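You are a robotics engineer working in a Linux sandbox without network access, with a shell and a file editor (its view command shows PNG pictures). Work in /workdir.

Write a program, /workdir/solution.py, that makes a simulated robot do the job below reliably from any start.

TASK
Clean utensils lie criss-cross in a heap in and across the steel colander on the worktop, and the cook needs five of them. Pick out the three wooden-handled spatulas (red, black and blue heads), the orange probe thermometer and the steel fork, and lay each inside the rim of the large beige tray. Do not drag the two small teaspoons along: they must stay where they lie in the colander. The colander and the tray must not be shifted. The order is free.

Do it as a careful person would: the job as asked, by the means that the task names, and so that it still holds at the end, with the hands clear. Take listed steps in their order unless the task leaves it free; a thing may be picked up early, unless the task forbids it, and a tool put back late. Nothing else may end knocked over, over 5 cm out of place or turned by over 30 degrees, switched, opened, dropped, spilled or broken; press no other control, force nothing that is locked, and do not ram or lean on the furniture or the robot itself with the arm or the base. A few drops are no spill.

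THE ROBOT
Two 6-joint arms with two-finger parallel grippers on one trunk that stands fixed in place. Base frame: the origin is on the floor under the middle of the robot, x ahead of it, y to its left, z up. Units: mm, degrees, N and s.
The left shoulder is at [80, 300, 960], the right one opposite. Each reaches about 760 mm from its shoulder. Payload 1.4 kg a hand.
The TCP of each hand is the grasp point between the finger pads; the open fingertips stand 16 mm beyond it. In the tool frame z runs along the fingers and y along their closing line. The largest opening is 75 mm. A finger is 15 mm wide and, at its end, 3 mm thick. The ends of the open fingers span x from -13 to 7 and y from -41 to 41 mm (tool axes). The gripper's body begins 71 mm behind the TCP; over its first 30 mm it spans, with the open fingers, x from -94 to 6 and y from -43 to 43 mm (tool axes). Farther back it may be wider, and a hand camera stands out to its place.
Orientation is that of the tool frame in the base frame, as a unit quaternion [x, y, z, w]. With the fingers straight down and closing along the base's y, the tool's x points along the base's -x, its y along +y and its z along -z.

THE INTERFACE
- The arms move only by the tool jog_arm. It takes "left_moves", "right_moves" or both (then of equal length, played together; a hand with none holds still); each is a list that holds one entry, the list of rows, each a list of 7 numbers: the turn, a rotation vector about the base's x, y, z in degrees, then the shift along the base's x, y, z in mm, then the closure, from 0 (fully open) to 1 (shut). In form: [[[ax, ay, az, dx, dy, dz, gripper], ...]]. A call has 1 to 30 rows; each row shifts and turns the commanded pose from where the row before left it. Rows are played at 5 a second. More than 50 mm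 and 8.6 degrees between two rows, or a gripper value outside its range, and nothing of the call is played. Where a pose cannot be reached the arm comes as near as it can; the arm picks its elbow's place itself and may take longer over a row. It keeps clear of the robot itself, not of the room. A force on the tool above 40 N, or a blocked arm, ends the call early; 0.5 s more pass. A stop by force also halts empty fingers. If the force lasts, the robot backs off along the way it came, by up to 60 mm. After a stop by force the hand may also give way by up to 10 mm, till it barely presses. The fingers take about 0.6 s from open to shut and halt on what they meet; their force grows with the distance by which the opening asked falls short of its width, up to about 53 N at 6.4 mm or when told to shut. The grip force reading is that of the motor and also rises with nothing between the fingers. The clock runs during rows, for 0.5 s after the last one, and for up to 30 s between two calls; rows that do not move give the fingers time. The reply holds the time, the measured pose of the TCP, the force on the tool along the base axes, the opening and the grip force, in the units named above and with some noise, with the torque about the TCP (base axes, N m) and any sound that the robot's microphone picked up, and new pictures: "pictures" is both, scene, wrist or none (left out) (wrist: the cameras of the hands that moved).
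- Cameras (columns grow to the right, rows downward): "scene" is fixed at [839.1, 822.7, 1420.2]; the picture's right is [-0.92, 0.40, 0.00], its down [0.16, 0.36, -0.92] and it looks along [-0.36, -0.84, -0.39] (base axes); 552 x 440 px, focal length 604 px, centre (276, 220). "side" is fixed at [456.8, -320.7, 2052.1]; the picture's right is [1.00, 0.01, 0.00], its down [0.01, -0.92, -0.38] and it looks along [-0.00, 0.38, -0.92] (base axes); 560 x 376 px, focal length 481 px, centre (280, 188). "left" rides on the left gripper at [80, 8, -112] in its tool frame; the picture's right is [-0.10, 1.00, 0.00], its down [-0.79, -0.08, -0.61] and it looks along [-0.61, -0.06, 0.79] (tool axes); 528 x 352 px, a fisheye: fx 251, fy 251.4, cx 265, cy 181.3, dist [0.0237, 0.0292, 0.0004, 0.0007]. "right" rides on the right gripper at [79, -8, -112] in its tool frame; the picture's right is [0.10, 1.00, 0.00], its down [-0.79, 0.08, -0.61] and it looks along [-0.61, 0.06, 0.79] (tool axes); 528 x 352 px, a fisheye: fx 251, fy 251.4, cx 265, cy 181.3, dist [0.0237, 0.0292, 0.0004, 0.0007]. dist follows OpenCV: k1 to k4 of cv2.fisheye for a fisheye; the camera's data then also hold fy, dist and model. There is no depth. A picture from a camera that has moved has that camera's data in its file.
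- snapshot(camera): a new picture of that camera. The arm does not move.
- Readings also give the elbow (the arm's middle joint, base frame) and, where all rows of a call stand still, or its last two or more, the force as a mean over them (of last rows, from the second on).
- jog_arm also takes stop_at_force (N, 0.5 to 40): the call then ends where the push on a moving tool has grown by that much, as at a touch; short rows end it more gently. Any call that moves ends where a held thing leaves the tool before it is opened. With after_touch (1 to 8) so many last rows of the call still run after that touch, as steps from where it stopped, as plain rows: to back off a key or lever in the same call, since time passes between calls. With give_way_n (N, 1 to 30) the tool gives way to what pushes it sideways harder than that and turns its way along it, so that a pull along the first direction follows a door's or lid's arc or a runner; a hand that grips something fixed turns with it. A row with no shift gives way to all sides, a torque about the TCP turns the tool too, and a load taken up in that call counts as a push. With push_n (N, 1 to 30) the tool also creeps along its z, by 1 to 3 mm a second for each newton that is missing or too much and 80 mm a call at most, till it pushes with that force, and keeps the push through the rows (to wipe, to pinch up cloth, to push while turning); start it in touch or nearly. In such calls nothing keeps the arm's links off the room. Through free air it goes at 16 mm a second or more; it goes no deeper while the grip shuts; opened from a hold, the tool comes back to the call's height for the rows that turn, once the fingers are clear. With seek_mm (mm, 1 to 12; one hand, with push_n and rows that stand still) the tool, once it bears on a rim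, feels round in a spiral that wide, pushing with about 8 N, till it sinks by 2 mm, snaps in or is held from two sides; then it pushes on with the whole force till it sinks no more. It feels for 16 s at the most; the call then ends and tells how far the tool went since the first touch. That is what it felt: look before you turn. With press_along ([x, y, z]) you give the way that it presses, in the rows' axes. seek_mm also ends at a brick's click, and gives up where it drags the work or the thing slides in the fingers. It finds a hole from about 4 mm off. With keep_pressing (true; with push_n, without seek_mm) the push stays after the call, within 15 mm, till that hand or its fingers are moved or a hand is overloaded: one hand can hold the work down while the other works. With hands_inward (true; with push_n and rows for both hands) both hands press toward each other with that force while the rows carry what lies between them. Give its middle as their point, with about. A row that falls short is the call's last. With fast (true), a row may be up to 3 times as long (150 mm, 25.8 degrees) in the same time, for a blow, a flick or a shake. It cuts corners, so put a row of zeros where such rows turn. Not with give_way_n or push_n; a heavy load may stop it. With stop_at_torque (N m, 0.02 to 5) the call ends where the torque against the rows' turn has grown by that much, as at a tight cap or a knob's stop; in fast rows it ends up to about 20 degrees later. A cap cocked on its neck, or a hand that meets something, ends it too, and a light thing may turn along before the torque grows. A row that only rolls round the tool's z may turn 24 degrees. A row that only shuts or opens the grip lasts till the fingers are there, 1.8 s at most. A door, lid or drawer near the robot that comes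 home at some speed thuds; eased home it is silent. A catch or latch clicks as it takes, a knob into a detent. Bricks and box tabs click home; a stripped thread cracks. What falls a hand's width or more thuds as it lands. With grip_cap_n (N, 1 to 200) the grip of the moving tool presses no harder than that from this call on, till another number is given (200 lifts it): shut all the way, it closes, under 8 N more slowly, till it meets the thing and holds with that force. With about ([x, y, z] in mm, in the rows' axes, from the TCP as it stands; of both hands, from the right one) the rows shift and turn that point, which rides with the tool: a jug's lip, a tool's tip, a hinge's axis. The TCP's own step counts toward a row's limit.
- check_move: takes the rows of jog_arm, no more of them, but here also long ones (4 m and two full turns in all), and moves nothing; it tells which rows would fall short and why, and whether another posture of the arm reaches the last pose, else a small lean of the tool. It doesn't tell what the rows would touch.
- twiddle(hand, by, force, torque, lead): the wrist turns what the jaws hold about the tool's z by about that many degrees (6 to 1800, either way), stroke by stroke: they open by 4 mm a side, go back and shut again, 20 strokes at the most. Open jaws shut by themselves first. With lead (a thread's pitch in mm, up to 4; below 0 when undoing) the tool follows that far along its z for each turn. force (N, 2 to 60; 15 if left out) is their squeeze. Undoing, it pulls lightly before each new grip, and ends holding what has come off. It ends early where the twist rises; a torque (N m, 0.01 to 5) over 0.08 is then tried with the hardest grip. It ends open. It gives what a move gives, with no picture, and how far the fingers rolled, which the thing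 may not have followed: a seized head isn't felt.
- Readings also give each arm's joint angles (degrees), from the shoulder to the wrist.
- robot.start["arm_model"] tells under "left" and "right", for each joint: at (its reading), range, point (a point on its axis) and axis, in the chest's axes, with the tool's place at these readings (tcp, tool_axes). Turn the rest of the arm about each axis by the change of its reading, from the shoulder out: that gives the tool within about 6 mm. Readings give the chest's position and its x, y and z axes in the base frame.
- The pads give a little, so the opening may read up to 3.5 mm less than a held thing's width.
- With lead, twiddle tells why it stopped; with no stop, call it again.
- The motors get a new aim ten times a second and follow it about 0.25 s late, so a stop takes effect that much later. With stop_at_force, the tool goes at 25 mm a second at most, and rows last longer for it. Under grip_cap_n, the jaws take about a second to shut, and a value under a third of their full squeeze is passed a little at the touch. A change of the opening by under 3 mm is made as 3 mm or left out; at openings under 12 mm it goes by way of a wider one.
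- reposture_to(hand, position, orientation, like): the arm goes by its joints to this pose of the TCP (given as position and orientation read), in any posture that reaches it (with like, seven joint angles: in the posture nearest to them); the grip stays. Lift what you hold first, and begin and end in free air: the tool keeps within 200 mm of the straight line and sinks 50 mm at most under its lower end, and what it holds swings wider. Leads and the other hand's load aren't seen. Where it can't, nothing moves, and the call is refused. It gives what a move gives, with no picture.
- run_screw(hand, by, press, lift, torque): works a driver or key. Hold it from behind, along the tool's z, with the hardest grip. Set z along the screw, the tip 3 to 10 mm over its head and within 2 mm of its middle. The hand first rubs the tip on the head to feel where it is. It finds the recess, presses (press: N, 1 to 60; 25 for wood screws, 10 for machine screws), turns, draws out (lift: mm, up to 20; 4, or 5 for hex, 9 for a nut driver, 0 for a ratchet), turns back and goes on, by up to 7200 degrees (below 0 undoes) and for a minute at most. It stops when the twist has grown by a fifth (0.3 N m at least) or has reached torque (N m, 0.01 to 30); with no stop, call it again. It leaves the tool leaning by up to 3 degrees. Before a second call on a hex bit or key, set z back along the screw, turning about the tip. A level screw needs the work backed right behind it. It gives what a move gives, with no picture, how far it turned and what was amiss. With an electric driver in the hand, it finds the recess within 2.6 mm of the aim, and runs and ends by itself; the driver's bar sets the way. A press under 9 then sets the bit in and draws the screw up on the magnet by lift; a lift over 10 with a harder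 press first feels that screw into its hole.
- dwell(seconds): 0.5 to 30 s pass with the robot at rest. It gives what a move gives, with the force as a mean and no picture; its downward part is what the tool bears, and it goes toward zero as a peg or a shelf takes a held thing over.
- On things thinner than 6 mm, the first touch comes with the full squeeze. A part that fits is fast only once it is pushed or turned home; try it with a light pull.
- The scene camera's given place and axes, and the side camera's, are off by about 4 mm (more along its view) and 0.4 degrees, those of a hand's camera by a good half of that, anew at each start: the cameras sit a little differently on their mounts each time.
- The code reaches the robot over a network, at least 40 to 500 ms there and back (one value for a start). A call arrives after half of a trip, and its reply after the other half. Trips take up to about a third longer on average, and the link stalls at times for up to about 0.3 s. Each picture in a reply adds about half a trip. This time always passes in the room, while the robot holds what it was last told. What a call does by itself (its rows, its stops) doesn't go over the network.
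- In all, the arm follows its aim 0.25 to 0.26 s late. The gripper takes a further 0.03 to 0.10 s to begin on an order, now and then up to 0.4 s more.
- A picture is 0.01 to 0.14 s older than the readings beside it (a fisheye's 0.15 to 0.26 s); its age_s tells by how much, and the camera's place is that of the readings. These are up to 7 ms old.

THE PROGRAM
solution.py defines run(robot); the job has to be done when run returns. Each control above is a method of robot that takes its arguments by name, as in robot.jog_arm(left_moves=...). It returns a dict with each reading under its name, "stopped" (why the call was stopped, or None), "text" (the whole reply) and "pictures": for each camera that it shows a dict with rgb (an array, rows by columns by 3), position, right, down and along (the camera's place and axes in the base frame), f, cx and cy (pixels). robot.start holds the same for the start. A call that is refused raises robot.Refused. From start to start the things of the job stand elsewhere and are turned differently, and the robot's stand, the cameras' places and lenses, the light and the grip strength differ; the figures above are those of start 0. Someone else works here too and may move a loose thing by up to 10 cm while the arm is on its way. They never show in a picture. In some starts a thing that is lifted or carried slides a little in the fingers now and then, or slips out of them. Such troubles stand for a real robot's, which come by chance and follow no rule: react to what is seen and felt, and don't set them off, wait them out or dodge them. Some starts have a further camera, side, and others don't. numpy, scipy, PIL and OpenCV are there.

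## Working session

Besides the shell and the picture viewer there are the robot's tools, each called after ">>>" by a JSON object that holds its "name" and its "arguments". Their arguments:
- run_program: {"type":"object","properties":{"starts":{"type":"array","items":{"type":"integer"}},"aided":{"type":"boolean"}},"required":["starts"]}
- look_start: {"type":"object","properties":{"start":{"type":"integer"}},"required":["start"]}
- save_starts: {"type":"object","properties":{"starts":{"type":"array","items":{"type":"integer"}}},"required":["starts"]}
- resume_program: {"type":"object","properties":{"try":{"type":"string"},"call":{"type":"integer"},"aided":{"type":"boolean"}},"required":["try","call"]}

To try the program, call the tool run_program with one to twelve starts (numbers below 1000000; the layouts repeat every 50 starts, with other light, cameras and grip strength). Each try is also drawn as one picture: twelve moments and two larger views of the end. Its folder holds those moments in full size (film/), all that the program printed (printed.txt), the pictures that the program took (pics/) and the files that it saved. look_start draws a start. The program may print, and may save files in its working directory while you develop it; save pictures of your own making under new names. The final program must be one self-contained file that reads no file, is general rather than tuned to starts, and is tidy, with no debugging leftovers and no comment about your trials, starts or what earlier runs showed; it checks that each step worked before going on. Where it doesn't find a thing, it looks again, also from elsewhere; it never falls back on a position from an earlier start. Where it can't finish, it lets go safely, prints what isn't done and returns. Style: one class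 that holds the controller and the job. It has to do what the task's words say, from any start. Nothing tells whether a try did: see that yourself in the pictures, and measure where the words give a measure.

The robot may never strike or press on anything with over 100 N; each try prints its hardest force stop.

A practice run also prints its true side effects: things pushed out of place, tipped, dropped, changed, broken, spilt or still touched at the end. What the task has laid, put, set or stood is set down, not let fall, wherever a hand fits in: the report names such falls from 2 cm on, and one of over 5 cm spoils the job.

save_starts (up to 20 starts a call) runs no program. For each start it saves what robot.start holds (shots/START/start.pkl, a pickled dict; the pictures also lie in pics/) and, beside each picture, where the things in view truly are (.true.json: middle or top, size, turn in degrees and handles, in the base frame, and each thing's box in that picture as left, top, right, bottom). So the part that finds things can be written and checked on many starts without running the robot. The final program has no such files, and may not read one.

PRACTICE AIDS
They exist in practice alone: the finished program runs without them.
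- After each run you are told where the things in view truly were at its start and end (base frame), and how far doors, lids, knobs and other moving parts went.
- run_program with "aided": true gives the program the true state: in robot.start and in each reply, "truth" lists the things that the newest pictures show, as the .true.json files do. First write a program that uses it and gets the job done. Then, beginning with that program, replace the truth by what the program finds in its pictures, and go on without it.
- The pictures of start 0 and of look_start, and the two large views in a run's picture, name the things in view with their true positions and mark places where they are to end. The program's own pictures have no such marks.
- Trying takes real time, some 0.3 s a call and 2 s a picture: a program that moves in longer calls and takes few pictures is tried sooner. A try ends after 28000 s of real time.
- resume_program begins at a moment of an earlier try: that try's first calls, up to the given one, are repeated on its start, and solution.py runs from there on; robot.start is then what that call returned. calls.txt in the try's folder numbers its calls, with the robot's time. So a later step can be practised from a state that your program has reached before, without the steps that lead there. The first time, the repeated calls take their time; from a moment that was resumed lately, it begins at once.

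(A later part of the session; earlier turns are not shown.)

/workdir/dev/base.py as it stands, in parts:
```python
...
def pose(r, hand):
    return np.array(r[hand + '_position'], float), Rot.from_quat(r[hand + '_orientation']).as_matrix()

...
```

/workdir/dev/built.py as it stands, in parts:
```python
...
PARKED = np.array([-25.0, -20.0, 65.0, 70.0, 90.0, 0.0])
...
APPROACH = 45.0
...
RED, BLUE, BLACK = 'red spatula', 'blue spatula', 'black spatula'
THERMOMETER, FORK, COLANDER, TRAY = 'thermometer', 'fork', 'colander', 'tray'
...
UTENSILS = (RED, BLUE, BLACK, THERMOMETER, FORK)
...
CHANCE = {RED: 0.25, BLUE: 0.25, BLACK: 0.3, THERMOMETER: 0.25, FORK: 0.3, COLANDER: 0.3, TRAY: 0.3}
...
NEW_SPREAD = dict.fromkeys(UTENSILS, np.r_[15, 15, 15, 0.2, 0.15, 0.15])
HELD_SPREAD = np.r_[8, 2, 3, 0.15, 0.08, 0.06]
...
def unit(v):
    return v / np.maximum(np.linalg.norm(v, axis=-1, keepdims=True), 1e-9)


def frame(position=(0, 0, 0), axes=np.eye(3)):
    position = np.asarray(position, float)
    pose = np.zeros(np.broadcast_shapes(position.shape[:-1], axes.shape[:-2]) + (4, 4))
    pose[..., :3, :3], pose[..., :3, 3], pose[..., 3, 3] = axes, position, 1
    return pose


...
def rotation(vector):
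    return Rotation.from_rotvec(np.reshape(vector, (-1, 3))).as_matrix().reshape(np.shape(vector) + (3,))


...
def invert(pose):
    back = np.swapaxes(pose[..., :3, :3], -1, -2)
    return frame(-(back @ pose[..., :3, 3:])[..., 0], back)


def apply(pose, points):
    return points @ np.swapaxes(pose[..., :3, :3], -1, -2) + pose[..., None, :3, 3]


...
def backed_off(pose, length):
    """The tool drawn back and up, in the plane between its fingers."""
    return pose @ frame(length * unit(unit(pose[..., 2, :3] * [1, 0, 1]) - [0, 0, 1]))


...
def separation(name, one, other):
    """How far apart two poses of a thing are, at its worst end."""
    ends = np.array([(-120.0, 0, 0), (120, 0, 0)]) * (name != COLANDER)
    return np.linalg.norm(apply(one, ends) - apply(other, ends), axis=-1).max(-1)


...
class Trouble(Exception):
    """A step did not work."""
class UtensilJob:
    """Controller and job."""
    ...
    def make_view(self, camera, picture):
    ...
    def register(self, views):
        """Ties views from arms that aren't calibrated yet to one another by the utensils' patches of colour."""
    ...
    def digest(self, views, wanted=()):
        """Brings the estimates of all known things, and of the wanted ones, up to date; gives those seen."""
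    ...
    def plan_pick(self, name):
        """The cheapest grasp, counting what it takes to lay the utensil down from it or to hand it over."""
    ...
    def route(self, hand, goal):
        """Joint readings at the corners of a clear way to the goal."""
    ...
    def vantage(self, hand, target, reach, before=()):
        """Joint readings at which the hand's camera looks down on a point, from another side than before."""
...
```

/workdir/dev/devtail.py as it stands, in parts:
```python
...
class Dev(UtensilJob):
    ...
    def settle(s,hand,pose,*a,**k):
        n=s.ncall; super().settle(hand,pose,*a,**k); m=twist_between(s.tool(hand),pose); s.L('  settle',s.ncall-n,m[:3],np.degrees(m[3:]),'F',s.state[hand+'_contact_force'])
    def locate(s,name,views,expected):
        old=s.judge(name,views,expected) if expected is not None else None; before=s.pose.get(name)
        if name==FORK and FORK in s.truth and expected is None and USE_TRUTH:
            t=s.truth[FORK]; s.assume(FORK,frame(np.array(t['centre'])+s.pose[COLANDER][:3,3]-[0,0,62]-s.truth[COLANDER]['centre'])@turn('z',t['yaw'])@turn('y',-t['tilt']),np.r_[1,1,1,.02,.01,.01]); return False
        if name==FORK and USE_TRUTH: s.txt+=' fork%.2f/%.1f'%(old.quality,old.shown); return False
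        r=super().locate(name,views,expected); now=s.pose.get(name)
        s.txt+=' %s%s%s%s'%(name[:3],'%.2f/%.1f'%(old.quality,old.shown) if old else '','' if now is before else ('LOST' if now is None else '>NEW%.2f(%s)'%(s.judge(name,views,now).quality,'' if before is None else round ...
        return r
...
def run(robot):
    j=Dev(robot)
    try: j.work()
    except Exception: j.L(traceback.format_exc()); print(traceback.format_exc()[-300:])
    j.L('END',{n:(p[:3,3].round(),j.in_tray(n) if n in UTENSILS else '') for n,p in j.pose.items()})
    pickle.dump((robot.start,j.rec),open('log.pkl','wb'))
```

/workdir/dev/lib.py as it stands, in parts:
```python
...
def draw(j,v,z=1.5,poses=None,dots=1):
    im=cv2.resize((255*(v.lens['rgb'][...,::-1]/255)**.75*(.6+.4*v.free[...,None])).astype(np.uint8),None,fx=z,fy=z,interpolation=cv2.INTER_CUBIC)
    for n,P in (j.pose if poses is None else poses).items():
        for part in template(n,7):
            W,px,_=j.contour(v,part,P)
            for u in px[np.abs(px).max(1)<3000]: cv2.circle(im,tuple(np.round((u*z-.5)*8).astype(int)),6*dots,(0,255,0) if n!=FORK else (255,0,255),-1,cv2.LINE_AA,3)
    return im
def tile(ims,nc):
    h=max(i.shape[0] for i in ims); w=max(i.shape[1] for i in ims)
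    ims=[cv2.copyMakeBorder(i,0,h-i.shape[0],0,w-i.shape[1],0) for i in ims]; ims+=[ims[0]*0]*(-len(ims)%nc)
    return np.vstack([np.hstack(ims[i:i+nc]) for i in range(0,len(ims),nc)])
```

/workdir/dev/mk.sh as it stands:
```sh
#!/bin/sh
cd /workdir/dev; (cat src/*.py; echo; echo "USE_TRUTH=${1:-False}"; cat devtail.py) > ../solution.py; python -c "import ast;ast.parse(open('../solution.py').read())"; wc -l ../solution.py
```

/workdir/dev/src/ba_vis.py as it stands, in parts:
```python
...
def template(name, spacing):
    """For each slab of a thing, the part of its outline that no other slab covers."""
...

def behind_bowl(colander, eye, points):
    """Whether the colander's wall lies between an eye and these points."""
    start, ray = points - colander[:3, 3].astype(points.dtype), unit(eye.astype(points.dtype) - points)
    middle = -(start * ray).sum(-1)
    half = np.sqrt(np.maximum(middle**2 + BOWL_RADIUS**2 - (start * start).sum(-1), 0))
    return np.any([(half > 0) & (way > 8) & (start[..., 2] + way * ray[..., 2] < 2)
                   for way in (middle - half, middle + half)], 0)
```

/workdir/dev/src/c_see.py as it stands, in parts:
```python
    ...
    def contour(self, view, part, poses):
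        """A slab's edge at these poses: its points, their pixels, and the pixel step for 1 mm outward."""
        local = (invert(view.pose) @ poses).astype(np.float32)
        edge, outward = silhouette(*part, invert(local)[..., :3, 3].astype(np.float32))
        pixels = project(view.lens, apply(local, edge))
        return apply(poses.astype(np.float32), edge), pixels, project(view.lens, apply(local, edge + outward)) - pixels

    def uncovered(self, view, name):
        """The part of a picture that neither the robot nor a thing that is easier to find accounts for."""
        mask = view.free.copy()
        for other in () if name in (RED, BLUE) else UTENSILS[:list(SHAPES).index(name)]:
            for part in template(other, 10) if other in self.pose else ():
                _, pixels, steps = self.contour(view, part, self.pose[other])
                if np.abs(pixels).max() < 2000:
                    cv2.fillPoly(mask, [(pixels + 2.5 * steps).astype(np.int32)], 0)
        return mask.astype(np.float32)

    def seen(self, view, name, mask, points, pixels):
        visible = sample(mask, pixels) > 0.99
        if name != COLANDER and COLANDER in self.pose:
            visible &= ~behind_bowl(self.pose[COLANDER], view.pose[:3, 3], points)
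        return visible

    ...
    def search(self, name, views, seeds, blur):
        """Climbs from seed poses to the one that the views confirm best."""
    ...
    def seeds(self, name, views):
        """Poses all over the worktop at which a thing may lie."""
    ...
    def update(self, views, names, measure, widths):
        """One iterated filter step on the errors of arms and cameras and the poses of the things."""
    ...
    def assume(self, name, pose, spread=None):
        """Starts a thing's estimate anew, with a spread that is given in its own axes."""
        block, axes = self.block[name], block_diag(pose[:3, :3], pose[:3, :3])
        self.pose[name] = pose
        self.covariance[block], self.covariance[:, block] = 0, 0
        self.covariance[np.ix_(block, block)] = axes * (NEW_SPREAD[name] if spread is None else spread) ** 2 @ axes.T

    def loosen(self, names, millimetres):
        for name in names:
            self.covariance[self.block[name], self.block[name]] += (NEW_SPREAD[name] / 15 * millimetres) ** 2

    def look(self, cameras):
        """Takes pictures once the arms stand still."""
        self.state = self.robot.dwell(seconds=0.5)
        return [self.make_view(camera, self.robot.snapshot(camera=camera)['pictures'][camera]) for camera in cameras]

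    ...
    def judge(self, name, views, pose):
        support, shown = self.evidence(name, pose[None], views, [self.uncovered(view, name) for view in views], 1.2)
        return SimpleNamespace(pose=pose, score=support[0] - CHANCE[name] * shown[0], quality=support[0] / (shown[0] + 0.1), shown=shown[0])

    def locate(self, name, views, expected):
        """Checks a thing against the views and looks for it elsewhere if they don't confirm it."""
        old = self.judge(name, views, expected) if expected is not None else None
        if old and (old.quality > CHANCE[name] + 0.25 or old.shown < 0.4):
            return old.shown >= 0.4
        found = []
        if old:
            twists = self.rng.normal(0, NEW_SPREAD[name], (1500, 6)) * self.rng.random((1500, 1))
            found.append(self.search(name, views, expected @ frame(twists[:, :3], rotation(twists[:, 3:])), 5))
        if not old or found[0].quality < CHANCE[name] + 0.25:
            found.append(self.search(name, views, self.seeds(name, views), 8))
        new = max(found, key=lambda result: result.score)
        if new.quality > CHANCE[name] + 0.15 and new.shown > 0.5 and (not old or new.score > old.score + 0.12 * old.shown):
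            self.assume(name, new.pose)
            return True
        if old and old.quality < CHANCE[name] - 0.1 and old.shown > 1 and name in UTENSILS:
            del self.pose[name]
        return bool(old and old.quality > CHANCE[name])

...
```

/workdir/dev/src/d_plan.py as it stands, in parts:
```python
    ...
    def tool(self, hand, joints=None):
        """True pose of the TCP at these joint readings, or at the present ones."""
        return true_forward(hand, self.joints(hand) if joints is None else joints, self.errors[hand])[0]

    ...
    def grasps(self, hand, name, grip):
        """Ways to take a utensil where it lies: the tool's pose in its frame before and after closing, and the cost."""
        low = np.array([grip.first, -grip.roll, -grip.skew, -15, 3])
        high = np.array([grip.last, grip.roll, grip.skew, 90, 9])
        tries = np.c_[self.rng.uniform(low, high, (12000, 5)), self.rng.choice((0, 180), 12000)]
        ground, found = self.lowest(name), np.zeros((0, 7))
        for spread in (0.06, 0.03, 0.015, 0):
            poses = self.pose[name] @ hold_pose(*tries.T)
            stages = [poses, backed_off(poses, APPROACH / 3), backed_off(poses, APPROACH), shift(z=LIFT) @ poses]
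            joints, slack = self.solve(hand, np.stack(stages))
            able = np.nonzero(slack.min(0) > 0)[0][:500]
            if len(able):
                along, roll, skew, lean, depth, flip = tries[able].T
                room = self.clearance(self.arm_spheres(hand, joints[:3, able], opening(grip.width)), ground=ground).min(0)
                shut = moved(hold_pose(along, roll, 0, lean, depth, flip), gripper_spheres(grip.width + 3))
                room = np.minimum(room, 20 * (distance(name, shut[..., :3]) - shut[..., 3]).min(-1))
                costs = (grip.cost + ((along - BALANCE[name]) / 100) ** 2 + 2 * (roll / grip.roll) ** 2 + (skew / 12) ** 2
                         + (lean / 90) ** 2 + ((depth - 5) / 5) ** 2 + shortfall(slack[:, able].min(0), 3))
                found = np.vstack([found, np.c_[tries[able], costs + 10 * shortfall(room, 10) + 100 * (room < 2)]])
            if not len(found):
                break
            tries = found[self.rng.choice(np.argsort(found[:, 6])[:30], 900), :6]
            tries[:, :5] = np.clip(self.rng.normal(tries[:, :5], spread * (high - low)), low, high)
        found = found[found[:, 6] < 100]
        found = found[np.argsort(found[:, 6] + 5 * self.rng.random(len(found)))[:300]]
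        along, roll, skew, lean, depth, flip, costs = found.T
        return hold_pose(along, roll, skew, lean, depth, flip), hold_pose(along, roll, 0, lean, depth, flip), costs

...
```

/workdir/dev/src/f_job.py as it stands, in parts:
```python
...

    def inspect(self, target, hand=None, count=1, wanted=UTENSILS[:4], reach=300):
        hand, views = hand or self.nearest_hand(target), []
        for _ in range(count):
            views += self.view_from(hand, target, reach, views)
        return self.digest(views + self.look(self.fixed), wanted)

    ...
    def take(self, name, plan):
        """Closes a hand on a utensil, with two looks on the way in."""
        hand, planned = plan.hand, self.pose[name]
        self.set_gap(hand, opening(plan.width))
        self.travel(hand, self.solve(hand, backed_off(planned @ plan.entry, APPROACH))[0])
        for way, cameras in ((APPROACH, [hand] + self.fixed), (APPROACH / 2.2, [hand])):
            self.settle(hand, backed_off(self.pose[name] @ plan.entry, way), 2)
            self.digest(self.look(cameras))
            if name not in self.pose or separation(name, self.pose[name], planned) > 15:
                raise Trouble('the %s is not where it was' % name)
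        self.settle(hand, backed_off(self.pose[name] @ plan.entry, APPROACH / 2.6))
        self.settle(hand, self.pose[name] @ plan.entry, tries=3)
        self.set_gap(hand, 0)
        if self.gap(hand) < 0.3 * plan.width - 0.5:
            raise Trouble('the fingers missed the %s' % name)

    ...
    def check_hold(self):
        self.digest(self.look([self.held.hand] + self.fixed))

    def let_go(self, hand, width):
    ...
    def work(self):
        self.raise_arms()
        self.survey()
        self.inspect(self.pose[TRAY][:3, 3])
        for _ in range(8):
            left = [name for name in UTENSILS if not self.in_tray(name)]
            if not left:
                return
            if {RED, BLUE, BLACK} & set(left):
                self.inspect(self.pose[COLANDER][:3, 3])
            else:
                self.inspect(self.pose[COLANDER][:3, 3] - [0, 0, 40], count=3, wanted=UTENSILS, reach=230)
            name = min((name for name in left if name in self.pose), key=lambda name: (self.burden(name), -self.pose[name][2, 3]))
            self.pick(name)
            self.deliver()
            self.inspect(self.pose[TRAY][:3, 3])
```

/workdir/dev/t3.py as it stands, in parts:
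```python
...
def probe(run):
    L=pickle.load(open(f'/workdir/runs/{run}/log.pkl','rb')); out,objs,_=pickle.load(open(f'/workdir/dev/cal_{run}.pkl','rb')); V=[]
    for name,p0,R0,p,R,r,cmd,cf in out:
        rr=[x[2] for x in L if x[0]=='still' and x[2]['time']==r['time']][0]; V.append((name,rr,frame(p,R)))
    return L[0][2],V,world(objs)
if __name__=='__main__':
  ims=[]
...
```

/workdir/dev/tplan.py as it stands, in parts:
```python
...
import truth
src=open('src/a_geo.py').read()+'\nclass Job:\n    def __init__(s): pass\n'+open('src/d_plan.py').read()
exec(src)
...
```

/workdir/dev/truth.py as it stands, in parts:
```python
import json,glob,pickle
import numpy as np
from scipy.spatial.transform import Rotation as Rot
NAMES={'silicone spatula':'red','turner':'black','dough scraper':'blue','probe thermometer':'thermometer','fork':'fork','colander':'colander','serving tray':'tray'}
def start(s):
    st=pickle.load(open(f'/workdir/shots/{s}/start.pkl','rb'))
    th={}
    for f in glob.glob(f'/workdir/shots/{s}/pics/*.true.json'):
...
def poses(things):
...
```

```bash
cd /workdir; cat runs/006_start12/log.txt | cut -c1-260; ls runs/006_start12 runs/006_start12/pics; cat runs/006_start12/calls.txt | cut -c1-100 | tail -30
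```

```text
[22 94] D0 sslrlr  red>NEW0.69() blu>NEW0.60() bla>NEW0.67() col>NEW0.66() tra>NEW0.55() 
[29 125] D1 rss  red0.75/2.1 blu0.65/2.5 bla0.72/1.7 the>NEW0.70() col0.70/1.3 tra0.74/2.0 
[36 150] D2 lss  red0.77/2.9 blu0.67/2.8 bla0.76/2.2 the0.43/1.6 col0.70/1.5 tra0.74/1.6 
[37 162] TAKE red spatula right w 18 cost 4.0 u-64 lean71 roll5 skew0 off[ 0.  -0.5]
[38 165]   gap right 38 -> 38.1 0.0
[40 174]   settle 1 [-0.6  0.6 -0.1] [-0.2 -0.  -0.1] F [-3.8, -5.9, -5.6]
[44 180] D3 rss  red0.64/2.8 blu0.57/3.0 bla0.77/2.4 the0.33/1.7>NEW0.64(73) col0.69/1.4 tra0.73/1.5 
[48 187]   settle 4 [0.7 0.2 1.1] [ 0.3 -0.5  0. ] F [-4.4, -4.1, -5.1]
[50 191] D4 r  red0.24/0.9>NEW0.52(24) blu0.33/1.0 bla0.80/0.7 the0.13/1.0>NEW0.79(30) col0.54/0.5 tra0.04/0.0? 
[50 191] Traceback (most recent call last):
  File "solution.py", line 1212, in run
    try: j.work()
         ~~~~~~^^
  File "solution.py", line 1154, in work
    self.pick(name)
    ~~~~~~~~~^^^^^^
  File "solution.py", line 1081, in pick
    self.take(name, plan)
    ~~~~~~~~~^^^^^^^^^^^^
  File "solution.py", line 1207, in take
    s.L('TAKE',name,plan.hand,'w',plan.width,'cost %.1f'%plan.cost,_hd(plan.entry)); super().take(name,plan)
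                                                                                     ~~~~~~~~~~~~^^^^^^^^^^^
  File "solution.py", line 1069, in take
    raise Trouble('the %s is not where it was' % name)
<run_path>.Trouble: the red spatula is not where it was

[50 191] END {'red spatula': (array([ 517.,  163., 1060.]), np.False_), 'blue spatula': (array([ 516.,  154., 1060.]), np.False_), 'black spatula': (array([ 520.,  156., 1069.]), np.False_), 'colander': (array([ 516.,  158., 1046.]), ''), 'tray': (array([ 502.
runs/006_start12:
calls.txt
film
film.png
log.pkl
log.txt
pics
printed.txt
solution.py

runs/006_start12/pics:
000_left.json
000_left.png
000_right.json
000_right.png
000_scene.json
000_scene.png
000_side.json
000_side.png
005_scene.json
005_scene.png
006_side.json
006_side.png
010_left.json
010_left.png
017_right.json
017_right.png
024_left.json
024_left.png
030_right.json
030_right.png
035_right.json
035_right.png
037_scene.json
037_scene.png
038_side.json
038_side.png
044_left.json
044_left.png
046_scene.json
046_scene.png
047_side.json
047_side.png
055_right.json
055_right.png
056_scene.json
056_scene.png
057_side.json
057_side.png
064_right.json
064_right.png
21 52.3 s dwell
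22 52.5 s snapshot
23 67.9 s jog_arm
24 69.1 s jog_arm
25 70.3 s dwell
26 70.5 s snapshot
27 71.8 s dwell
28 72.0 s snapshot
29 72.4 s snapshot
30 79.2 s jog_arm
31 83.4 s jog_arm
32 84.6 s dwell
33 84.7 s snapshot
34 86.1 s dwell
35 86.3 s snapshot
36 86.7 s snapshot
37 93.4 s jog_arm
38 94.9 s jog_arm
39 100.7 s jog_arm
40 101.6 s jog_arm
41 102.7 s dwell
42 102.9 s snapshot
43 103.2 s snapshot
44 103.6 s snapshot
45 106.0 s jog_arm
46 106.8 s jog_arm
47 107.7 s jog_arm
48 108.6 s jog_arm
49 109.7 s dwell
50 109.9 s snapshot
```

View /workdir/runs/006_start12/film.png

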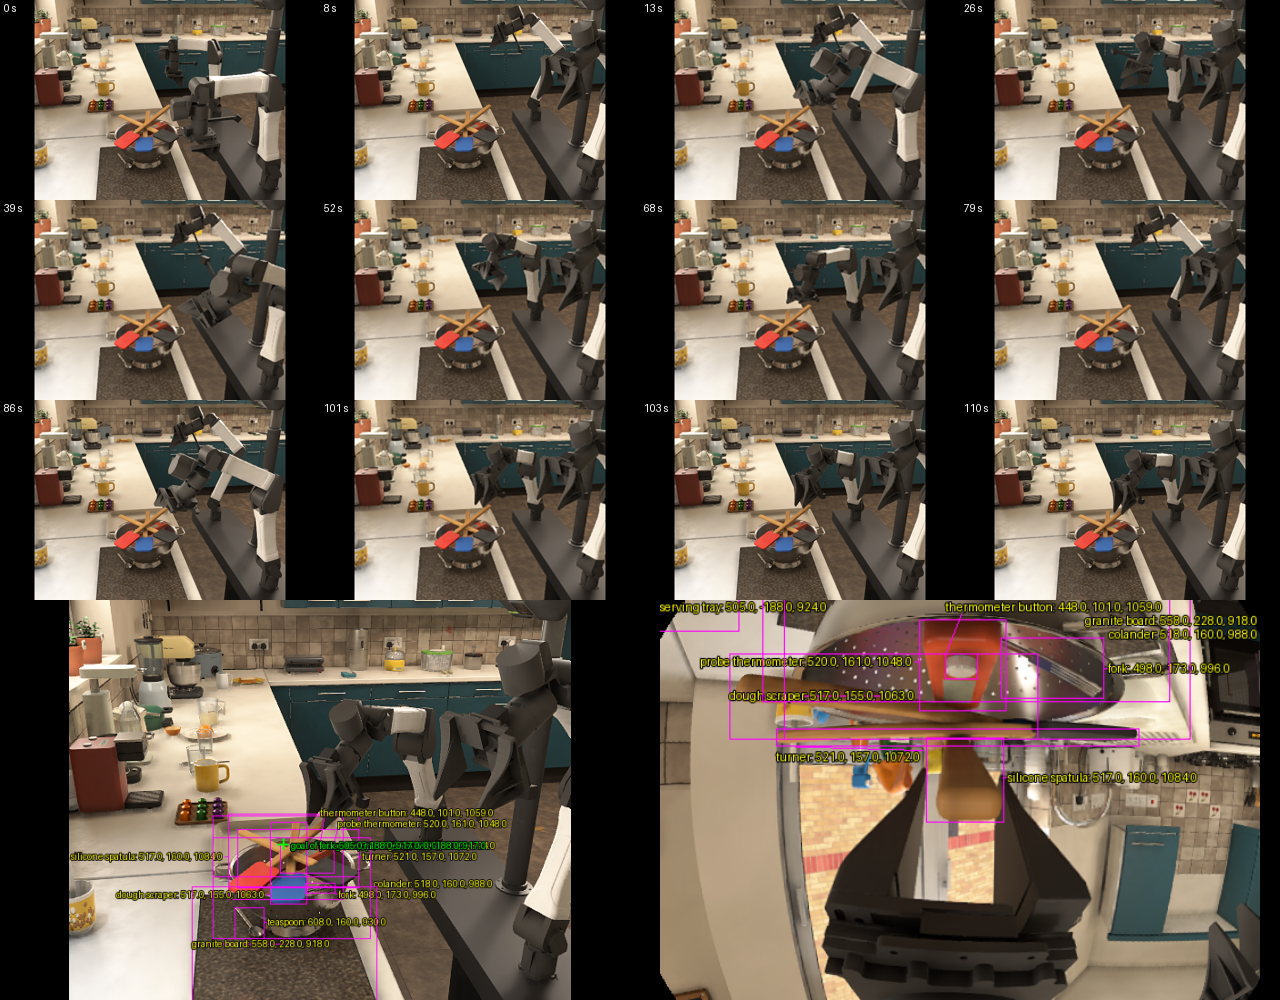

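```bash
cd /workdir/dev; cat > show.py <<'E'
# show.py run d0 d1 ... : overlays (after) for the views of those digests
from lib import *
class R: pass
def load(run):
    d=glob.glob('/workdir/runs/%s*'%run)[0]; st,rec=pickle.load(open(d+'/log.pkl','rb')); r=R(); r.start=st; return UtensilJob(r),rec
def setup(j,rec):
    j.errors,j.pose,j.covariance=rec['errors'],dict(rec['pose']),rec['cov'].copy(); j.held=rec['held'] and SimpleNamespace(**rec['held']); vs=[]
    for c,l,s in rec['views']: j.state=s; vs.append(j.make_view(c,l))
    j.state=rec['state']; return vs
if __name__=='__main__':
    j,recs=load(sys.argv[1]); ims=[]
    for a in sys.argv[2:]:
        pre=a.startswith('p'); a=a.lstrip('p'); k,_,w=a.partition(':'); rec=recs[int(k)]; vs=setup(j,rec)
        for i,(v,P) in enumerate(zip(vs,rec['poses'])):
            if w and str(i) not in w: continue
            if not pre: v.pose=P
            im=draw(j,v,1.2,rec['pose'] if pre else rec['after']); cv2.putText(im,'%s%s %s'%('p'*pre,k,v.camera),(5,20),0,.6,(0,255,255),2); ims.append(im)
    cv2.imwrite('v.png',tile(ims,min(len(ims),2 if len(ims)<5 else 3)))
E
python show.py 006 p3:0 3:0 p4 4
```

```text
(no output)
```

View /workdir/dev/v.png

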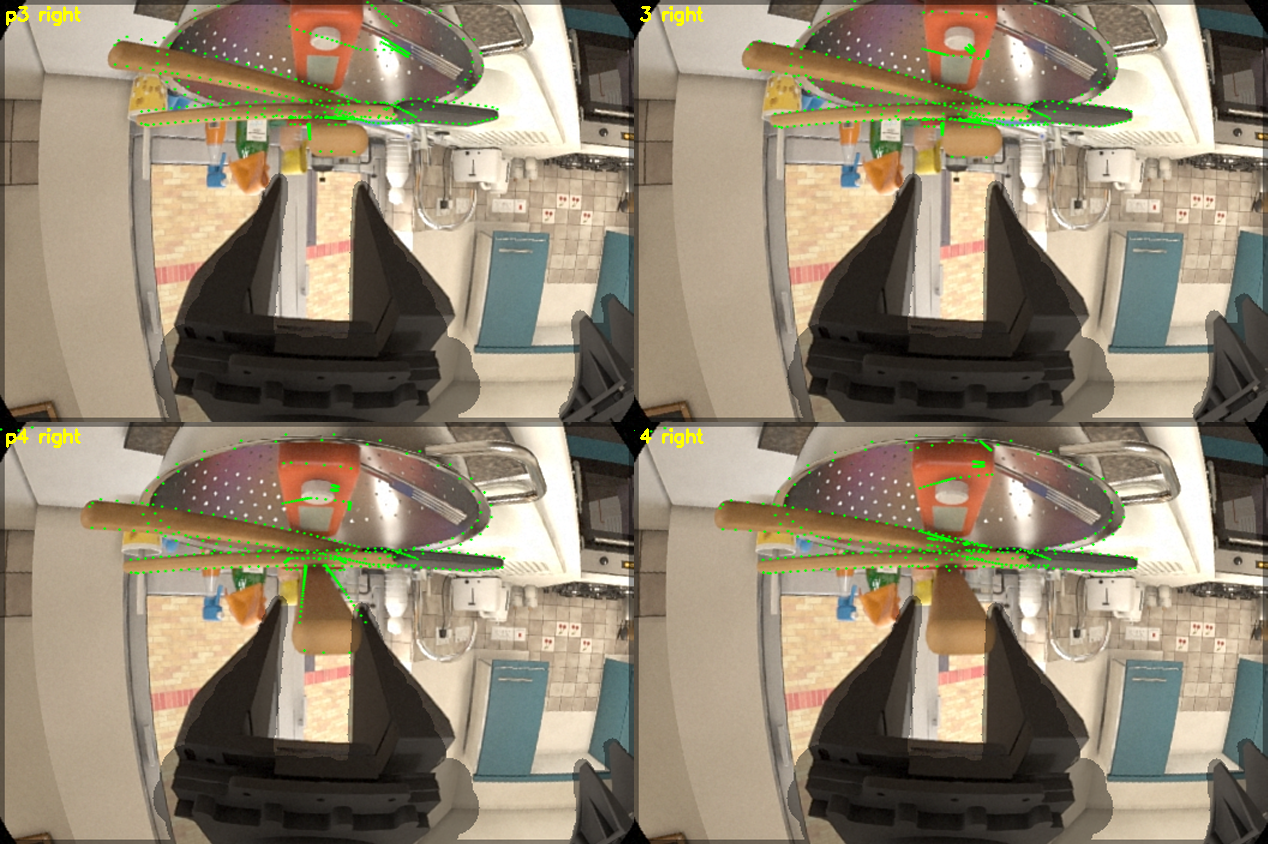

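```bash
cd /workdir/dev; cat > prof.py <<'E'
from show import *
import cProfile,pstats
j,recs=load('006')
def T(n,f):
    t=time.time(); r=f(); print(n,'%.1f'%(time.time()-t)); return r
pr=cProfile.Profile(); pr.enable()
vs=T('views',lambda:setup(j,recs[0]))
T('d0',lambda:j.digest(vs,recs[0]['wanted']))
vs=setup(j,recs[1]); T('d1',lambda:j.digest(vs,recs[1]['wanted']))
vs=setup(j,recs[2]); T('d2',lambda:j.digest(vs,recs[2]['wanted']))
g=T('vant',lambda:j.vantage('left',j.pose[COLANDER][:3,3],300))
T('route',lambda:j.route('left',PARKED))
T('pick',lambda:j.plan_pick(RED))
T('reg',lambda:j.register(vs))
pr.disable(); pstats.Stats(pr).sort_stats('tottime').print_stats(14)
E
python prof.py | cut -c1-150
```

```text
views 0.7
d0 8.4
d1 1.0
d2 0.7
vant 0.1
route 0.0
pick 1.6Traceback (most recent call last):
  File "/workdir/dev/prof.py", line 14, in <module>
    T('reg',lambda:j.register(vs))
    ~^^^^^^^^^^^^^^^^^^^^^^^^^^^^^
  File "/workdir/dev/prof.py", line 5, in T
    t=time.time(); r=f(); print(n,'%.1f'%(time.time()-t)); return r
                     ~^^
  File "/workdir/dev/prof.py", line 14, in <lambda>
    T('reg',lambda:j.register(vs))
                   ~~~~~~~~~~^^^^
  File "/workdir/dev/built.py", line 670, in register
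    places = {name: apply(pose, PATCHES[name][1][None])[0] for name, pose in self.pose.items()}
                                ~~~~~~~^^^^^^
KeyError: 'black spatula'
```

```bash
cd /workdir/dev; python - <<'E'
p='src/c_see.py'; s=open(p).read()
a=s.index('    def uncovered'); b=s.index('    def seen')
s=s[:a]+'''    def uncovered(self, view, name):
        """The part of a picture that isn't taken by the robot or by a utensil that is nearer or easier to find."""
        mask = view.free.copy()
        for other in UTENSILS:
            if other == name or other not in self.pose:
                continue
            easier = name not in (RED, BLUE) and UTENSILS.index(other) < list(SHAPES).index(name)
            if easier or name in self.pose and in_front(view.pose[:3, 3], self.pose[other], self.pose[name]):
                for part in template(other, 10):
                    _, pixels, steps = self.contour(view, part, self.pose[other])
                    if np.abs(pixels).max() < 2000:
                        cv2.fillPoly(mask, [(pixels + 2.5 * steps).astype(np.int32)], 0)
        return mask.astype(np.float32)

'''+s[b:]
a=s.index('    def locate')
s=s[:a]+'''    def locate(self, name, views, expected, wanted):
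        """Whether the views confirm a thing, or None if they don't show it. A wanted one is looked for elsewhere."""
        old = self.judge(name, views, expected) if expected is not None else None
        if old and old.shown < 0.4:
            return None
        if wanted and (not old or old.quality < CHANCE[name] + 0.25):
            found = []
            if old:
                twists = self.rng.normal(0, NEW_SPREAD[name], (1500, 6)) * self.rng.random((1500, 1))
                found.append(self.search(name, views, expected @ frame(twists[:, :3], rotation(twists[:, 3:])), 5))
            if not (self.held and self.held.name == name) and (not old or found[0].quality < CHANCE[name] + 0.25):
                found.append(self.search(name, views, self.seeds(name, views), 8))
            new = max(found, key=lambda result: result.score)
            if new.quality > CHANCE[name] + 0.15 and new.shown > 0.5 and (not old or new.score > old.score + 0.12 * old.shown):
                self.assume(name, new.pose)
                return True
        return bool(old and old.quality > CHANCE[name])

    def digest(self, views, wanted=()):
        """Brings all estimates up to date, and tells for each thing whether the views confirm it."""
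        self.loosen([name for name in self.pose if name in UTENSILS], 0.7)
        self.loosen([name for name in self.pose if name not in UTENSILS], 0.3)
        if self.held:
            self.assume(self.held.name, self.tool(self.held.hand) @ invert(self.held.hold), HELD_SPREAD)
        saved = self.errors, self.pose, self.covariance
        self.update(views, list(self.pose), self.measure, (4, 3, 2.2, 1.6, 1.2))
        expected = self.pose
        self.errors, self.pose, self.covariance = saved
        seen = {name: self.locate(name, views, expected.get(name), name in wanted)
                for name in SHAPES if name in expected or name in wanted}
        self.update(views, [name for name in seen if seen[name]], self.measure, (4, 3, 2.2, 1.6, 1.2, 1, 1))
        if self.held and seen[self.held.name]:
            self.held.hold = invert(self.pose[self.held.name]) @ self.tool(self.held.hand)
        return seen
'''
open(p,'w').write(s)

p='src/ba_vis.py'; s=open(p).read()
s=s.replace('''def behind_bowl(''','''def in_front(eye, one, other):
    """Whether one utensil is nearer to an eye than another, where they are seen closest together."""
    these, those = (apply(pose, np.linspace((-130, 0, 0), (130, 0, 0), 60)) - eye for pose in (one, other))
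    i, k = np.divmod((unit(these) @ unit(those).T).argmax(), 60)
    return these[i] @ these[i] < those[k] @ those[k]


def behind_bowl(''')
open(p,'w').write(s)

p='src/f_job.py'; s=open(p).read()
s=s.replace('''        for way, cameras in ((APPROACH, [hand] + self.fixed), (APPROACH / 2.2, [hand])):
            self.settle(hand, backed_off(self.pose[name] @ plan.entry, way), 2)
            self.digest(self.look(cameras))
            if name not in self.pose or separation(name, self.pose[name], planned) > 15:
                raise Trouble('the %s is not where it was' % name)
        self.settle(hand, backed_off(self.pose[name] @ plan.entry, APPROACH / 2.6))
''','''        for way in (APPROACH, APPROACH / 2.2):
            self.settle(hand, backed_off(self.pose[name] @ plan.entry, way), 2.5, 2)
            seen = self.digest(self.look([hand] + self.fixed))
            if seen[name] is False or separation(name, self.pose[name], planned) > 15:
                raise Trouble('the %s is not where it was' % name)
        self.settle(hand, backed_off(self.pose[name] @ plan.entry, APPROACH / 2.6), 2, 2)
''')
s=s.replace('''        self.digest(self.look([self.held.hand] + self.fixed))
''','''        self.digest(self.look([self.held.hand] + self.fixed), [self.held.name, TRAY])
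''')
s=s.replace('''wanted=UTENSILS[:4], reach=300):''','''wanted=UTENSILS[:3] + (COLANDER, TRAY), reach=300):''')
s=s.replace('''                self.inspect(self.pose[COLANDER][:3, 3])
            else:
                self.inspect(self.pose[COLANDER][:3, 3] - [0, 0, 40], count=3, wanted=UTENSILS, reach=230)
''','''                self.inspect(self.pose[COLANDER][:3, 3], wanted=UTENSILS[:4])
            else:
                self.inspect(self.pose[COLANDER][:3, 3] - [0, 0, 40], count=2 if THERMOMETER in left else 3, wanted=UTENSILS, reach=230)
''')
open(p,'w').write(s)

p='src/d_plan.py'; s=open(p).read()
s=s.replace("+ (lean / 90) ** 2 +","+ (lean / 60) ** 2 +")
open(p,'w').write(s)

p='devtail.py'; s=open(p).read()
s=s.replace("def locate(s,name,views,expected):","def locate(s,name,views,expected,wanted):").replace("super().locate(name,views,expected)","super().locate(name,views,expected,wanted)")
s=s.replace("np.r_[1,1,1,.02,.01,.01]); return False","np.r_[1,1,1,.02,.01,.01]); return None").replace("(old.quality,old.shown); return False","(old.quality,old.shown); return None")
s=s.replace("'' if r else '?')","'' if r else ('?' if r is None else '!!'))")
s=s.replace("print(traceback.format_exc()[-300:])","print(traceback.format_exc()[-80:])")
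open(p,'w').write(s)
E
./mk.sh True
```

```text
1226 ../solution.py
```

>>> {"name": "run_program", "arguments": {"starts": [12,0,14,22], "aided": true}}

```text
start 12: the program ran to its end; ended at 458 s after 290 calls; force stops 0; side effects: none; picture: runs/007_start12/film.png
truly, at the start (base frame, mm): silicone spatula middle [517.0, 160.0, 1084.0], turned 40.0 degrees; serving tray middle [505.0, -188.0, 924.0], turned 0.0 degrees; turner middle [521.0, 157.0, 1072.0], turned 130.0 degrees; dough scraper middle [517.0, 155.0, 1063.0], turned 80.0 degrees; probe thermometer middle [520.0, 161.0, 1048.0], turned 40.0 degrees; fork middle [498.0, 173.0, 996.0], turned 142.0 degrees; thermometer button middle [448.0, 101.0, 1059.0], slid to -0.0 (shut 0.0, open 4.0); colander middle [518.0, 160.0, 988.0], turned 0.0 degrees; teaspoon middle [520.0, 161.0, 953.0], turned 20.0 degrees; granite board middle [558.0, 228.0, 918.0], turned 0.0 degrees; dishwasher program dial middle [373.0, -425.0, 777.0], turned to 0.0 degrees (shut 0.0, open 240.0); dishwasher power button middle [382.0, -366.0, 771.0], slid to -0.0 (shut 0.0, open 2.0); washing machine program dial middle [431.0, 152.0, 776.0], turned to -0.0 degrees (shut 0.0, open 315.0); teaspoon middle [608.0, 160.0, 930.0], turned 110.0 degrees; washing machine soap drawer middle [522.0, 330.0, 770.0], slid to 0.0 (shut 0.0, open 200.0); dishwasher start button middle [382.0, -704.0, 771.0], slid to -0.0 (shut 0.0, open 2.0)
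truly, at the end (base frame, mm): silicone spatula middle [497.0, -271.0, 919.0], turned -1.0 degrees; serving tray middle [497.0, -186.0, 924.0], turned -1.0 degrees; turner middle [497.0, -112.0, 919.0], turned 179.0 degrees; dough scraper middle [495.0, -192.0, 919.0], turned 1.0 degrees; probe thermometer middle [510.0, -236.0, 923.0], turned -1.0 degrees; fork middle [453.0, -167.0, 916.0], turned 178.0 degrees; thermometer button middle [416.0, -234.0, 935.0], slid to -0.0 (shut 0.0, open 4.0); coffee capsule middle [674.0, -404.0, 929.0], turned 0.0 degrees; coffee capsule middle [674.0, -450.0, 929.0], turned 0.0 degrees; dishwasher power button middle [382.0, -366.0, 771.0], slid to -0.0 (shut 0.0, open 2.0); coffee capsule middle [720.0, -404.0, 929.0], turned 0.0 degrees; dishwasher program dial middle [373.0, -425.0, 777.0], turned to 0.0 degrees (shut 0.0, open 240.0); coffee capsule middle [674.0, -496.0, 929.0], turned 0.0 degrees; coffee capsule middle [720.0, -450.0, 929.0], turned 0.0 degrees; capsule dish middle [720.0, -450.0, 916.0], turned 0.0 degrees; coffee capsule middle [766.0, -404.0, 929.0], turned 0.0 degrees
truly, parts that move: thermometer button slides from 0 (shut) to 4 (open) mm: -0 at the start, -0 to -0 on the way, -0 at the end; dishwasher program dial turns from 0 (shut) to 240 (open) degrees: 0 at the start, 0 to 0 on the way, 0 at the end; dishwasher power button slides from 0 (shut) to 2 (open) mm: -0 at the start, -0 to -0 on the way, -0 at the end; washing machine program dial turns from 0 (shut) to 315 (open) degrees: -0 at the start, -0 to -0 on the way, -0 at the end; washing machine soap drawer slides from 0 (shut) to 200 (open) mm: 0 at the start, 0 to 0 on the way, 0 at the end; dishwasher start button slides from 0 (shut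) to 2 (open) mm: -0 at the start, -0 to -0 on the way, -0 at the end

start 0: the program ran to its end; ended at 434 s after 298 calls; force stops 0; side effects: none; picture: runs/007_start0/film.png
truly, at the start (base frame, mm): silicone spatula middle [641.0, 259.0, 1085.0], turned 40.0 degrees; serving tray middle [455.0, -88.0, 924.0], turned 0.0 degrees; turner middle [646.0, 257.0, 1072.0], turned 130.0 degrees; dough scraper middle [642.0, 255.0, 1063.0], turned 80.0 degrees; probe thermometer middle [645.0, 261.0, 1048.0], turned 40.0 degrees; fork middle [623.0, 273.0, 996.0], turned 142.0 degrees; washing machine program dial middle [381.0, 252.0, 776.0], turned to -0.0 degrees (shut 0.0, open 315.0); thermometer button middle [573.0, 201.0, 1059.0], slid to -0.0 (shut 0.0, open 4.0); dishwasher program dial middle [323.0, -325.0, 777.0], turned to 0.0 degrees (shut 0.0, open 240.0); dishwasher start button middle [332.0, -604.0, 771.0], slid to -0.0 (shut 0.0, open 2.0); washing machine soap drawer middle [472.0, 430.0, 770.0], slid to 0.0 (shut 0.0, open 200.0); colander middle [643.0, 260.0, 988.0], turned 0.0 degrees; dishwasher power button middle [332.0, -266.0, 771.0], slid to -0.0 (shut 0.0, open 2.0); teaspoon middle [645.0, 261.0, 953.0], turned 20.0 degrees; granite board middle [683.0, 328.0, 918.0], turned 0.0 degrees; coffee capsule middle [624.0, -396.0, 929.0], turned 0.0 degrees
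truly, at the end (base frame, mm): silicone spatula middle [454.0, -175.0, 919.0], turned 3.0 degrees; serving tray middle [456.0, -90.0, 924.0], turned 0.0 degrees; turner middle [455.0, -12.0, 919.0], turned 180.0 degrees; dough scraper middle [448.0, -83.0, 919.0], turned 6.0 degrees; probe thermometer middle [481.0, -136.0, 923.0], turned 1.0 degrees; fork middle [410.0, -53.0, 916.0], turned -176.0 degrees; thermometer button middle [387.0, -137.0, 935.0], slid to -0.0 (shut 0.0, open 4.0); coffee capsule middle [624.0, -304.0, 929.0], turned 0.0 degrees; coffee capsule middle [624.0, -350.0, 929.0], turned 0.0 degrees; coffee capsule middle [670.0, -304.0, 929.0], turned 0.0 degrees; coffee capsule middle [670.0, -350.0, 929.0], turned 0.0 degrees; coffee capsule middle [624.0, -396.0, 929.0], turned 0.0 degrees; capsule dish middle [670.0, -350.0, 916.0], turned 0.0 degrees; coffee capsule middle [716.0, -304.0, 929.0], turned 0.0 degrees; coffee capsule middle [670.0, -396.0, 929.0], turned 0.0 degrees; coffee capsule middle [716.0, -350.0, 929.0], turned 0.0 degrees
truly, parts that move: washing machine program dial turns from 0 (shut) to 315 (open) degrees: -0 at the start, -0 to -0 on the way, -0 at the end; thermometer button slides from 0 (shut) to 4 (open) mm: -0 at the start, -0 to -0 on the way, -0 at the end; dishwasher program dial turns from 0 (shut) to 240 (open) degrees: 0 at the start, 0 to 0 on the way, 0 at the end; dishwasher start button slides from 0 (shut) to 2 (open) mm: -0 at the start, -0 to -0 on the way, -0 at the end; washing machine soap drawer slides from 0 (shut) to 200 (open) mm: 0 at the start, 0 to 0 on the way, 0 at the end; dishwasher power button slides from 0 (shut) to 2 (open) mm: -0 at the start, -0 to -0 on the way, -0 at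 the end; kitchen spray trigger turns from 0 (shut) to 22 (open) degrees: -0 at the start, -0 to -0 on the way, -0 at the end

start 14: the program ran to its end; ended at 0 s after 1 calls; force stops 0; side effects: none; picture: runs/007_start14/film.png
truly, at the start (base frame, mm): silicone spatula middle [615.0, 159.0, 1085.0], turned 40.0 degrees; serving tray middle [655.0, -188.0, 924.0], turned 0.0 degrees; turner middle [620.0, 157.0, 1072.0], turned 130.0 degrees; dough scraper middle [616.0, 155.0, 1063.0], turned 80.0 degrees; probe thermometer middle [619.0, 161.0, 1048.0], turned 40.0 degrees; fork middle [597.0, 173.0, 996.0], turned 142.0 degrees; dishwasher power button middle [532.0, -366.0, 771.0], slid to -0.0 (shut 0.0, open 2.0); dishwasher program dial middle [523.0, -425.0, 777.0], turned to 0.0 degrees (shut 0.0, open 240.0); washing machine program dial middle [581.0, 152.0, 776.0], turned to -0.0 degrees (shut 0.0, open 315.0); colander middle [617.0, 160.0, 988.0], turned 0.0 degrees; thermometer button middle [547.0, 101.0, 1059.0], slid to -0.0 (shut 0.0, open 4.0); teaspoon middle [619.0, 161.0, 953.0], turned 20.0 degrees; granite board middle [657.0, 228.0, 918.0], turned 0.0 degrees; washing machine start button middle [589.0, -106.0, 760.0], slid to -0.0 (shut 0.0, open 2.0); washing machine soap drawer middle [672.0, 330.0, 770.0], slid to 0.0 (shut 0.0, open 200.0); teaspoon middle [707.0, 160.0, 930.0], turned 110.0 degrees
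truly, at the end (base frame, mm): silicone spatula middle [615.0, 159.0, 1085.0], turned 40.0 degrees; serving tray middle [655.0, -188.0, 924.0], turned 0.0 degrees; turner middle [620.0, 157.0, 1072.0], turned 130.0 degrees; dough scraper middle [616.0, 155.0, 1063.0], turned 80.0 degrees; probe thermometer middle [619.0, 161.0, 1048.0], turned 40.0 degrees; fork middle [597.0, 173.0, 996.0], turned 142.0 degrees; dishwasher power button middle [532.0, -366.0, 771.0], slid to -0.0 (shut 0.0, open 2.0); dishwasher program dial middle [523.0, -425.0, 777.0], turned to 0.0 degrees (shut 0.0, open 240.0); washing machine program dial middle [581.0, 152.0, 776.0], turned to -0.0 degrees (shut 0.0, open 315.0); colander middle [617.0, 160.0, 988.0], turned 0.0 degrees; thermometer button middle [547.0, 101.0, 1059.0], slid to -0.0 (shut 0.0, open 4.0); teaspoon middle [619.0, 161.0, 953.0], turned 20.0 degrees; granite board middle [657.0, 228.0, 918.0], turned 0.0 degrees; washing machine start button middle [589.0, -106.0, 760.0], slid to -0.0 (shut 0.0, open 2.0); washing machine soap drawer middle [672.0, 330.0, 770.0], slid to 0.0 (shut 0.0, open 200.0); teaspoon middle [707.0, 160.0, 930.0], turned 110.0 degrees
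truly, parts that move: dishwasher power button slides from 0 (shut) to 2 (open) mm: -0 at the start, -0 to -0 on the way, -0 at the end; dishwasher program dial turns from 0 (shut) to 240 (open) degrees: 0 at the start, 0 to 0 on the way, 0 at the end; washing machine program dial turns from 0 (shut) to 315 (open) degrees: -0 at the start, -0 to -0 on the way, -0 at the end; thermometer button slides from 0 (shut) to 4 (open) mm: -0 at the start, -0 to -0 on the way, -0 at the end; washing machine start button slides from 0 (shut) to 2 (open) mm: -0 at the start, -0 to -0 on the way, -0 at the end; washing machine soap drawer slides from 0 (shut) to 200 (open) mm: 0 at the start, 0 to 0 on the way, 0 at the end
sed(got["refused"])
Refused: -0.0013333333333331865 is not a number from 0 to 1

start 22: the program ran to its end; ended at 432 s after 297 calls; force stops 0; side effects: none; picture: runs/007_start22/film.png
truly, at the start (base frame, mm): silicone spatula middle [410.0, 209.0, 1085.0], turned 40.0 degrees; serving tray middle [455.0, -138.0, 924.0], turned 0.0 degrees; turner middle [415.0, 207.0, 1072.0], turned 130.0 degrees; dough scraper middle [411.0, 205.0, 1063.0], turned 80.0 degrees; probe thermometer middle [414.0, 211.0, 1048.0], turned 40.0 degrees; fork middle [392.0, 223.0, 996.0], turned 142.0 degrees; dishwasher program dial middle [323.0, -375.0, 777.0], turned to 0.0 degrees (shut 0.0, open 240.0); granite board middle [452.0, 278.0, 918.0], turned 0.0 degrees; colander middle [412.0, 210.0, 988.0], turned 0.0 degrees; teaspoon middle [414.0, 211.0, 953.0], turned 20.0 degrees; dishwasher power button middle [332.0, -316.0, 771.0], slid to -0.0 (shut 0.0, open 2.0); thermometer button middle [342.0, 151.0, 1059.0], slid to -0.0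 (shut 0.0, open 4.0); dishwasher start button middle [332.0, -654.0, 771.0], slid to -0.0 (shut 0.0, open 2.0); washing machine soap drawer middle [472.0, 380.0, 770.0], slid to 0.0 (shut 0.0, open 200.0); teaspoon middle [502.0, 210.0, 930.0], turned 110.0 degrees; coffee capsule middle [624.0, -446.0, 929.0], turned 0.0 degrees
truly, at the end (base frame, mm): silicone spatula middle [455.0, -222.0, 919.0], turned 1.0 degrees; serving tray middle [457.0, -135.0, 924.0], turned 0.0 degrees; turner middle [458.0, -55.0, 919.0], turned 180.0 degrees; dough scraper middle [457.0, -137.0, 919.0], turned 0.0 degrees; probe thermometer middle [428.0, -187.0, 923.0], turned 2.0 degrees; fork middle [414.0, -106.0, 916.0], turned 179.0 degrees; thermometer button middle [334.0, -189.0, 935.0], slid to -0.0 (shut 0.0, open 4.0); coffee capsule middle [624.0, -354.0, 929.0], turned 0.0 degrees; coffee capsule middle [624.0, -400.0, 929.0], turned 0.0 degrees; coffee capsule middle [670.0, -354.0, 929.0], turned 0.0 degrees; coffee capsule middle [670.0, -400.0, 929.0], turned 0.0 degrees; coffee capsule middle [624.0, -446.0, 929.0], turned 0.0 degrees; capsule dish middle [670.0, -400.0, 916.0], turned 0.0 degrees; coffee capsule middle [716.0, -354.0, 929.0], turned 0.0 degrees; colander middle [412.0, 210.0, 988.0], turned -1.0 degrees; coffee capsule middle [670.0, -446.0, 929.0], turned 0.0 degrees
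truly, parts that move: dishwasher program dial turns from 0 (shut) to 240 (open) degrees: 0 at the start, 0 to 0 on the way, 0 at the end; dishwasher power button slides from 0 (shut) to 2 (open) mm: -0 at the start, -0 to -0 on the way, -0 at the end; thermometer button slides from 0 (shut) to 4 (open) mm: -0 at the start, -0 to -0 on the way, -0 at the end; dishwasher start button slides from 0 (shut) to 2 (open) mm: -0 at the start, -0 to -0 on the way, -0 at the end; washing machine soap drawer slides from 0 (shut) to 200 (open) mm: 0 at the start, 0 to 0 on the way, 0 at the end; washing machine start button slides from 0 (shut) to 2 (open) mm: -0 at the start, -0 to -0 on the way, -0 at the end; washing machine power button slides from 0 (shut) to 2 (open) mm: -0 at the start, -0 to -0 on the way, -0 at the end; washing machine program dial turns from 0 (shut) to 315 (open) degrees: -0 at the start, -0 to -0 on the way, -0 at the end
```

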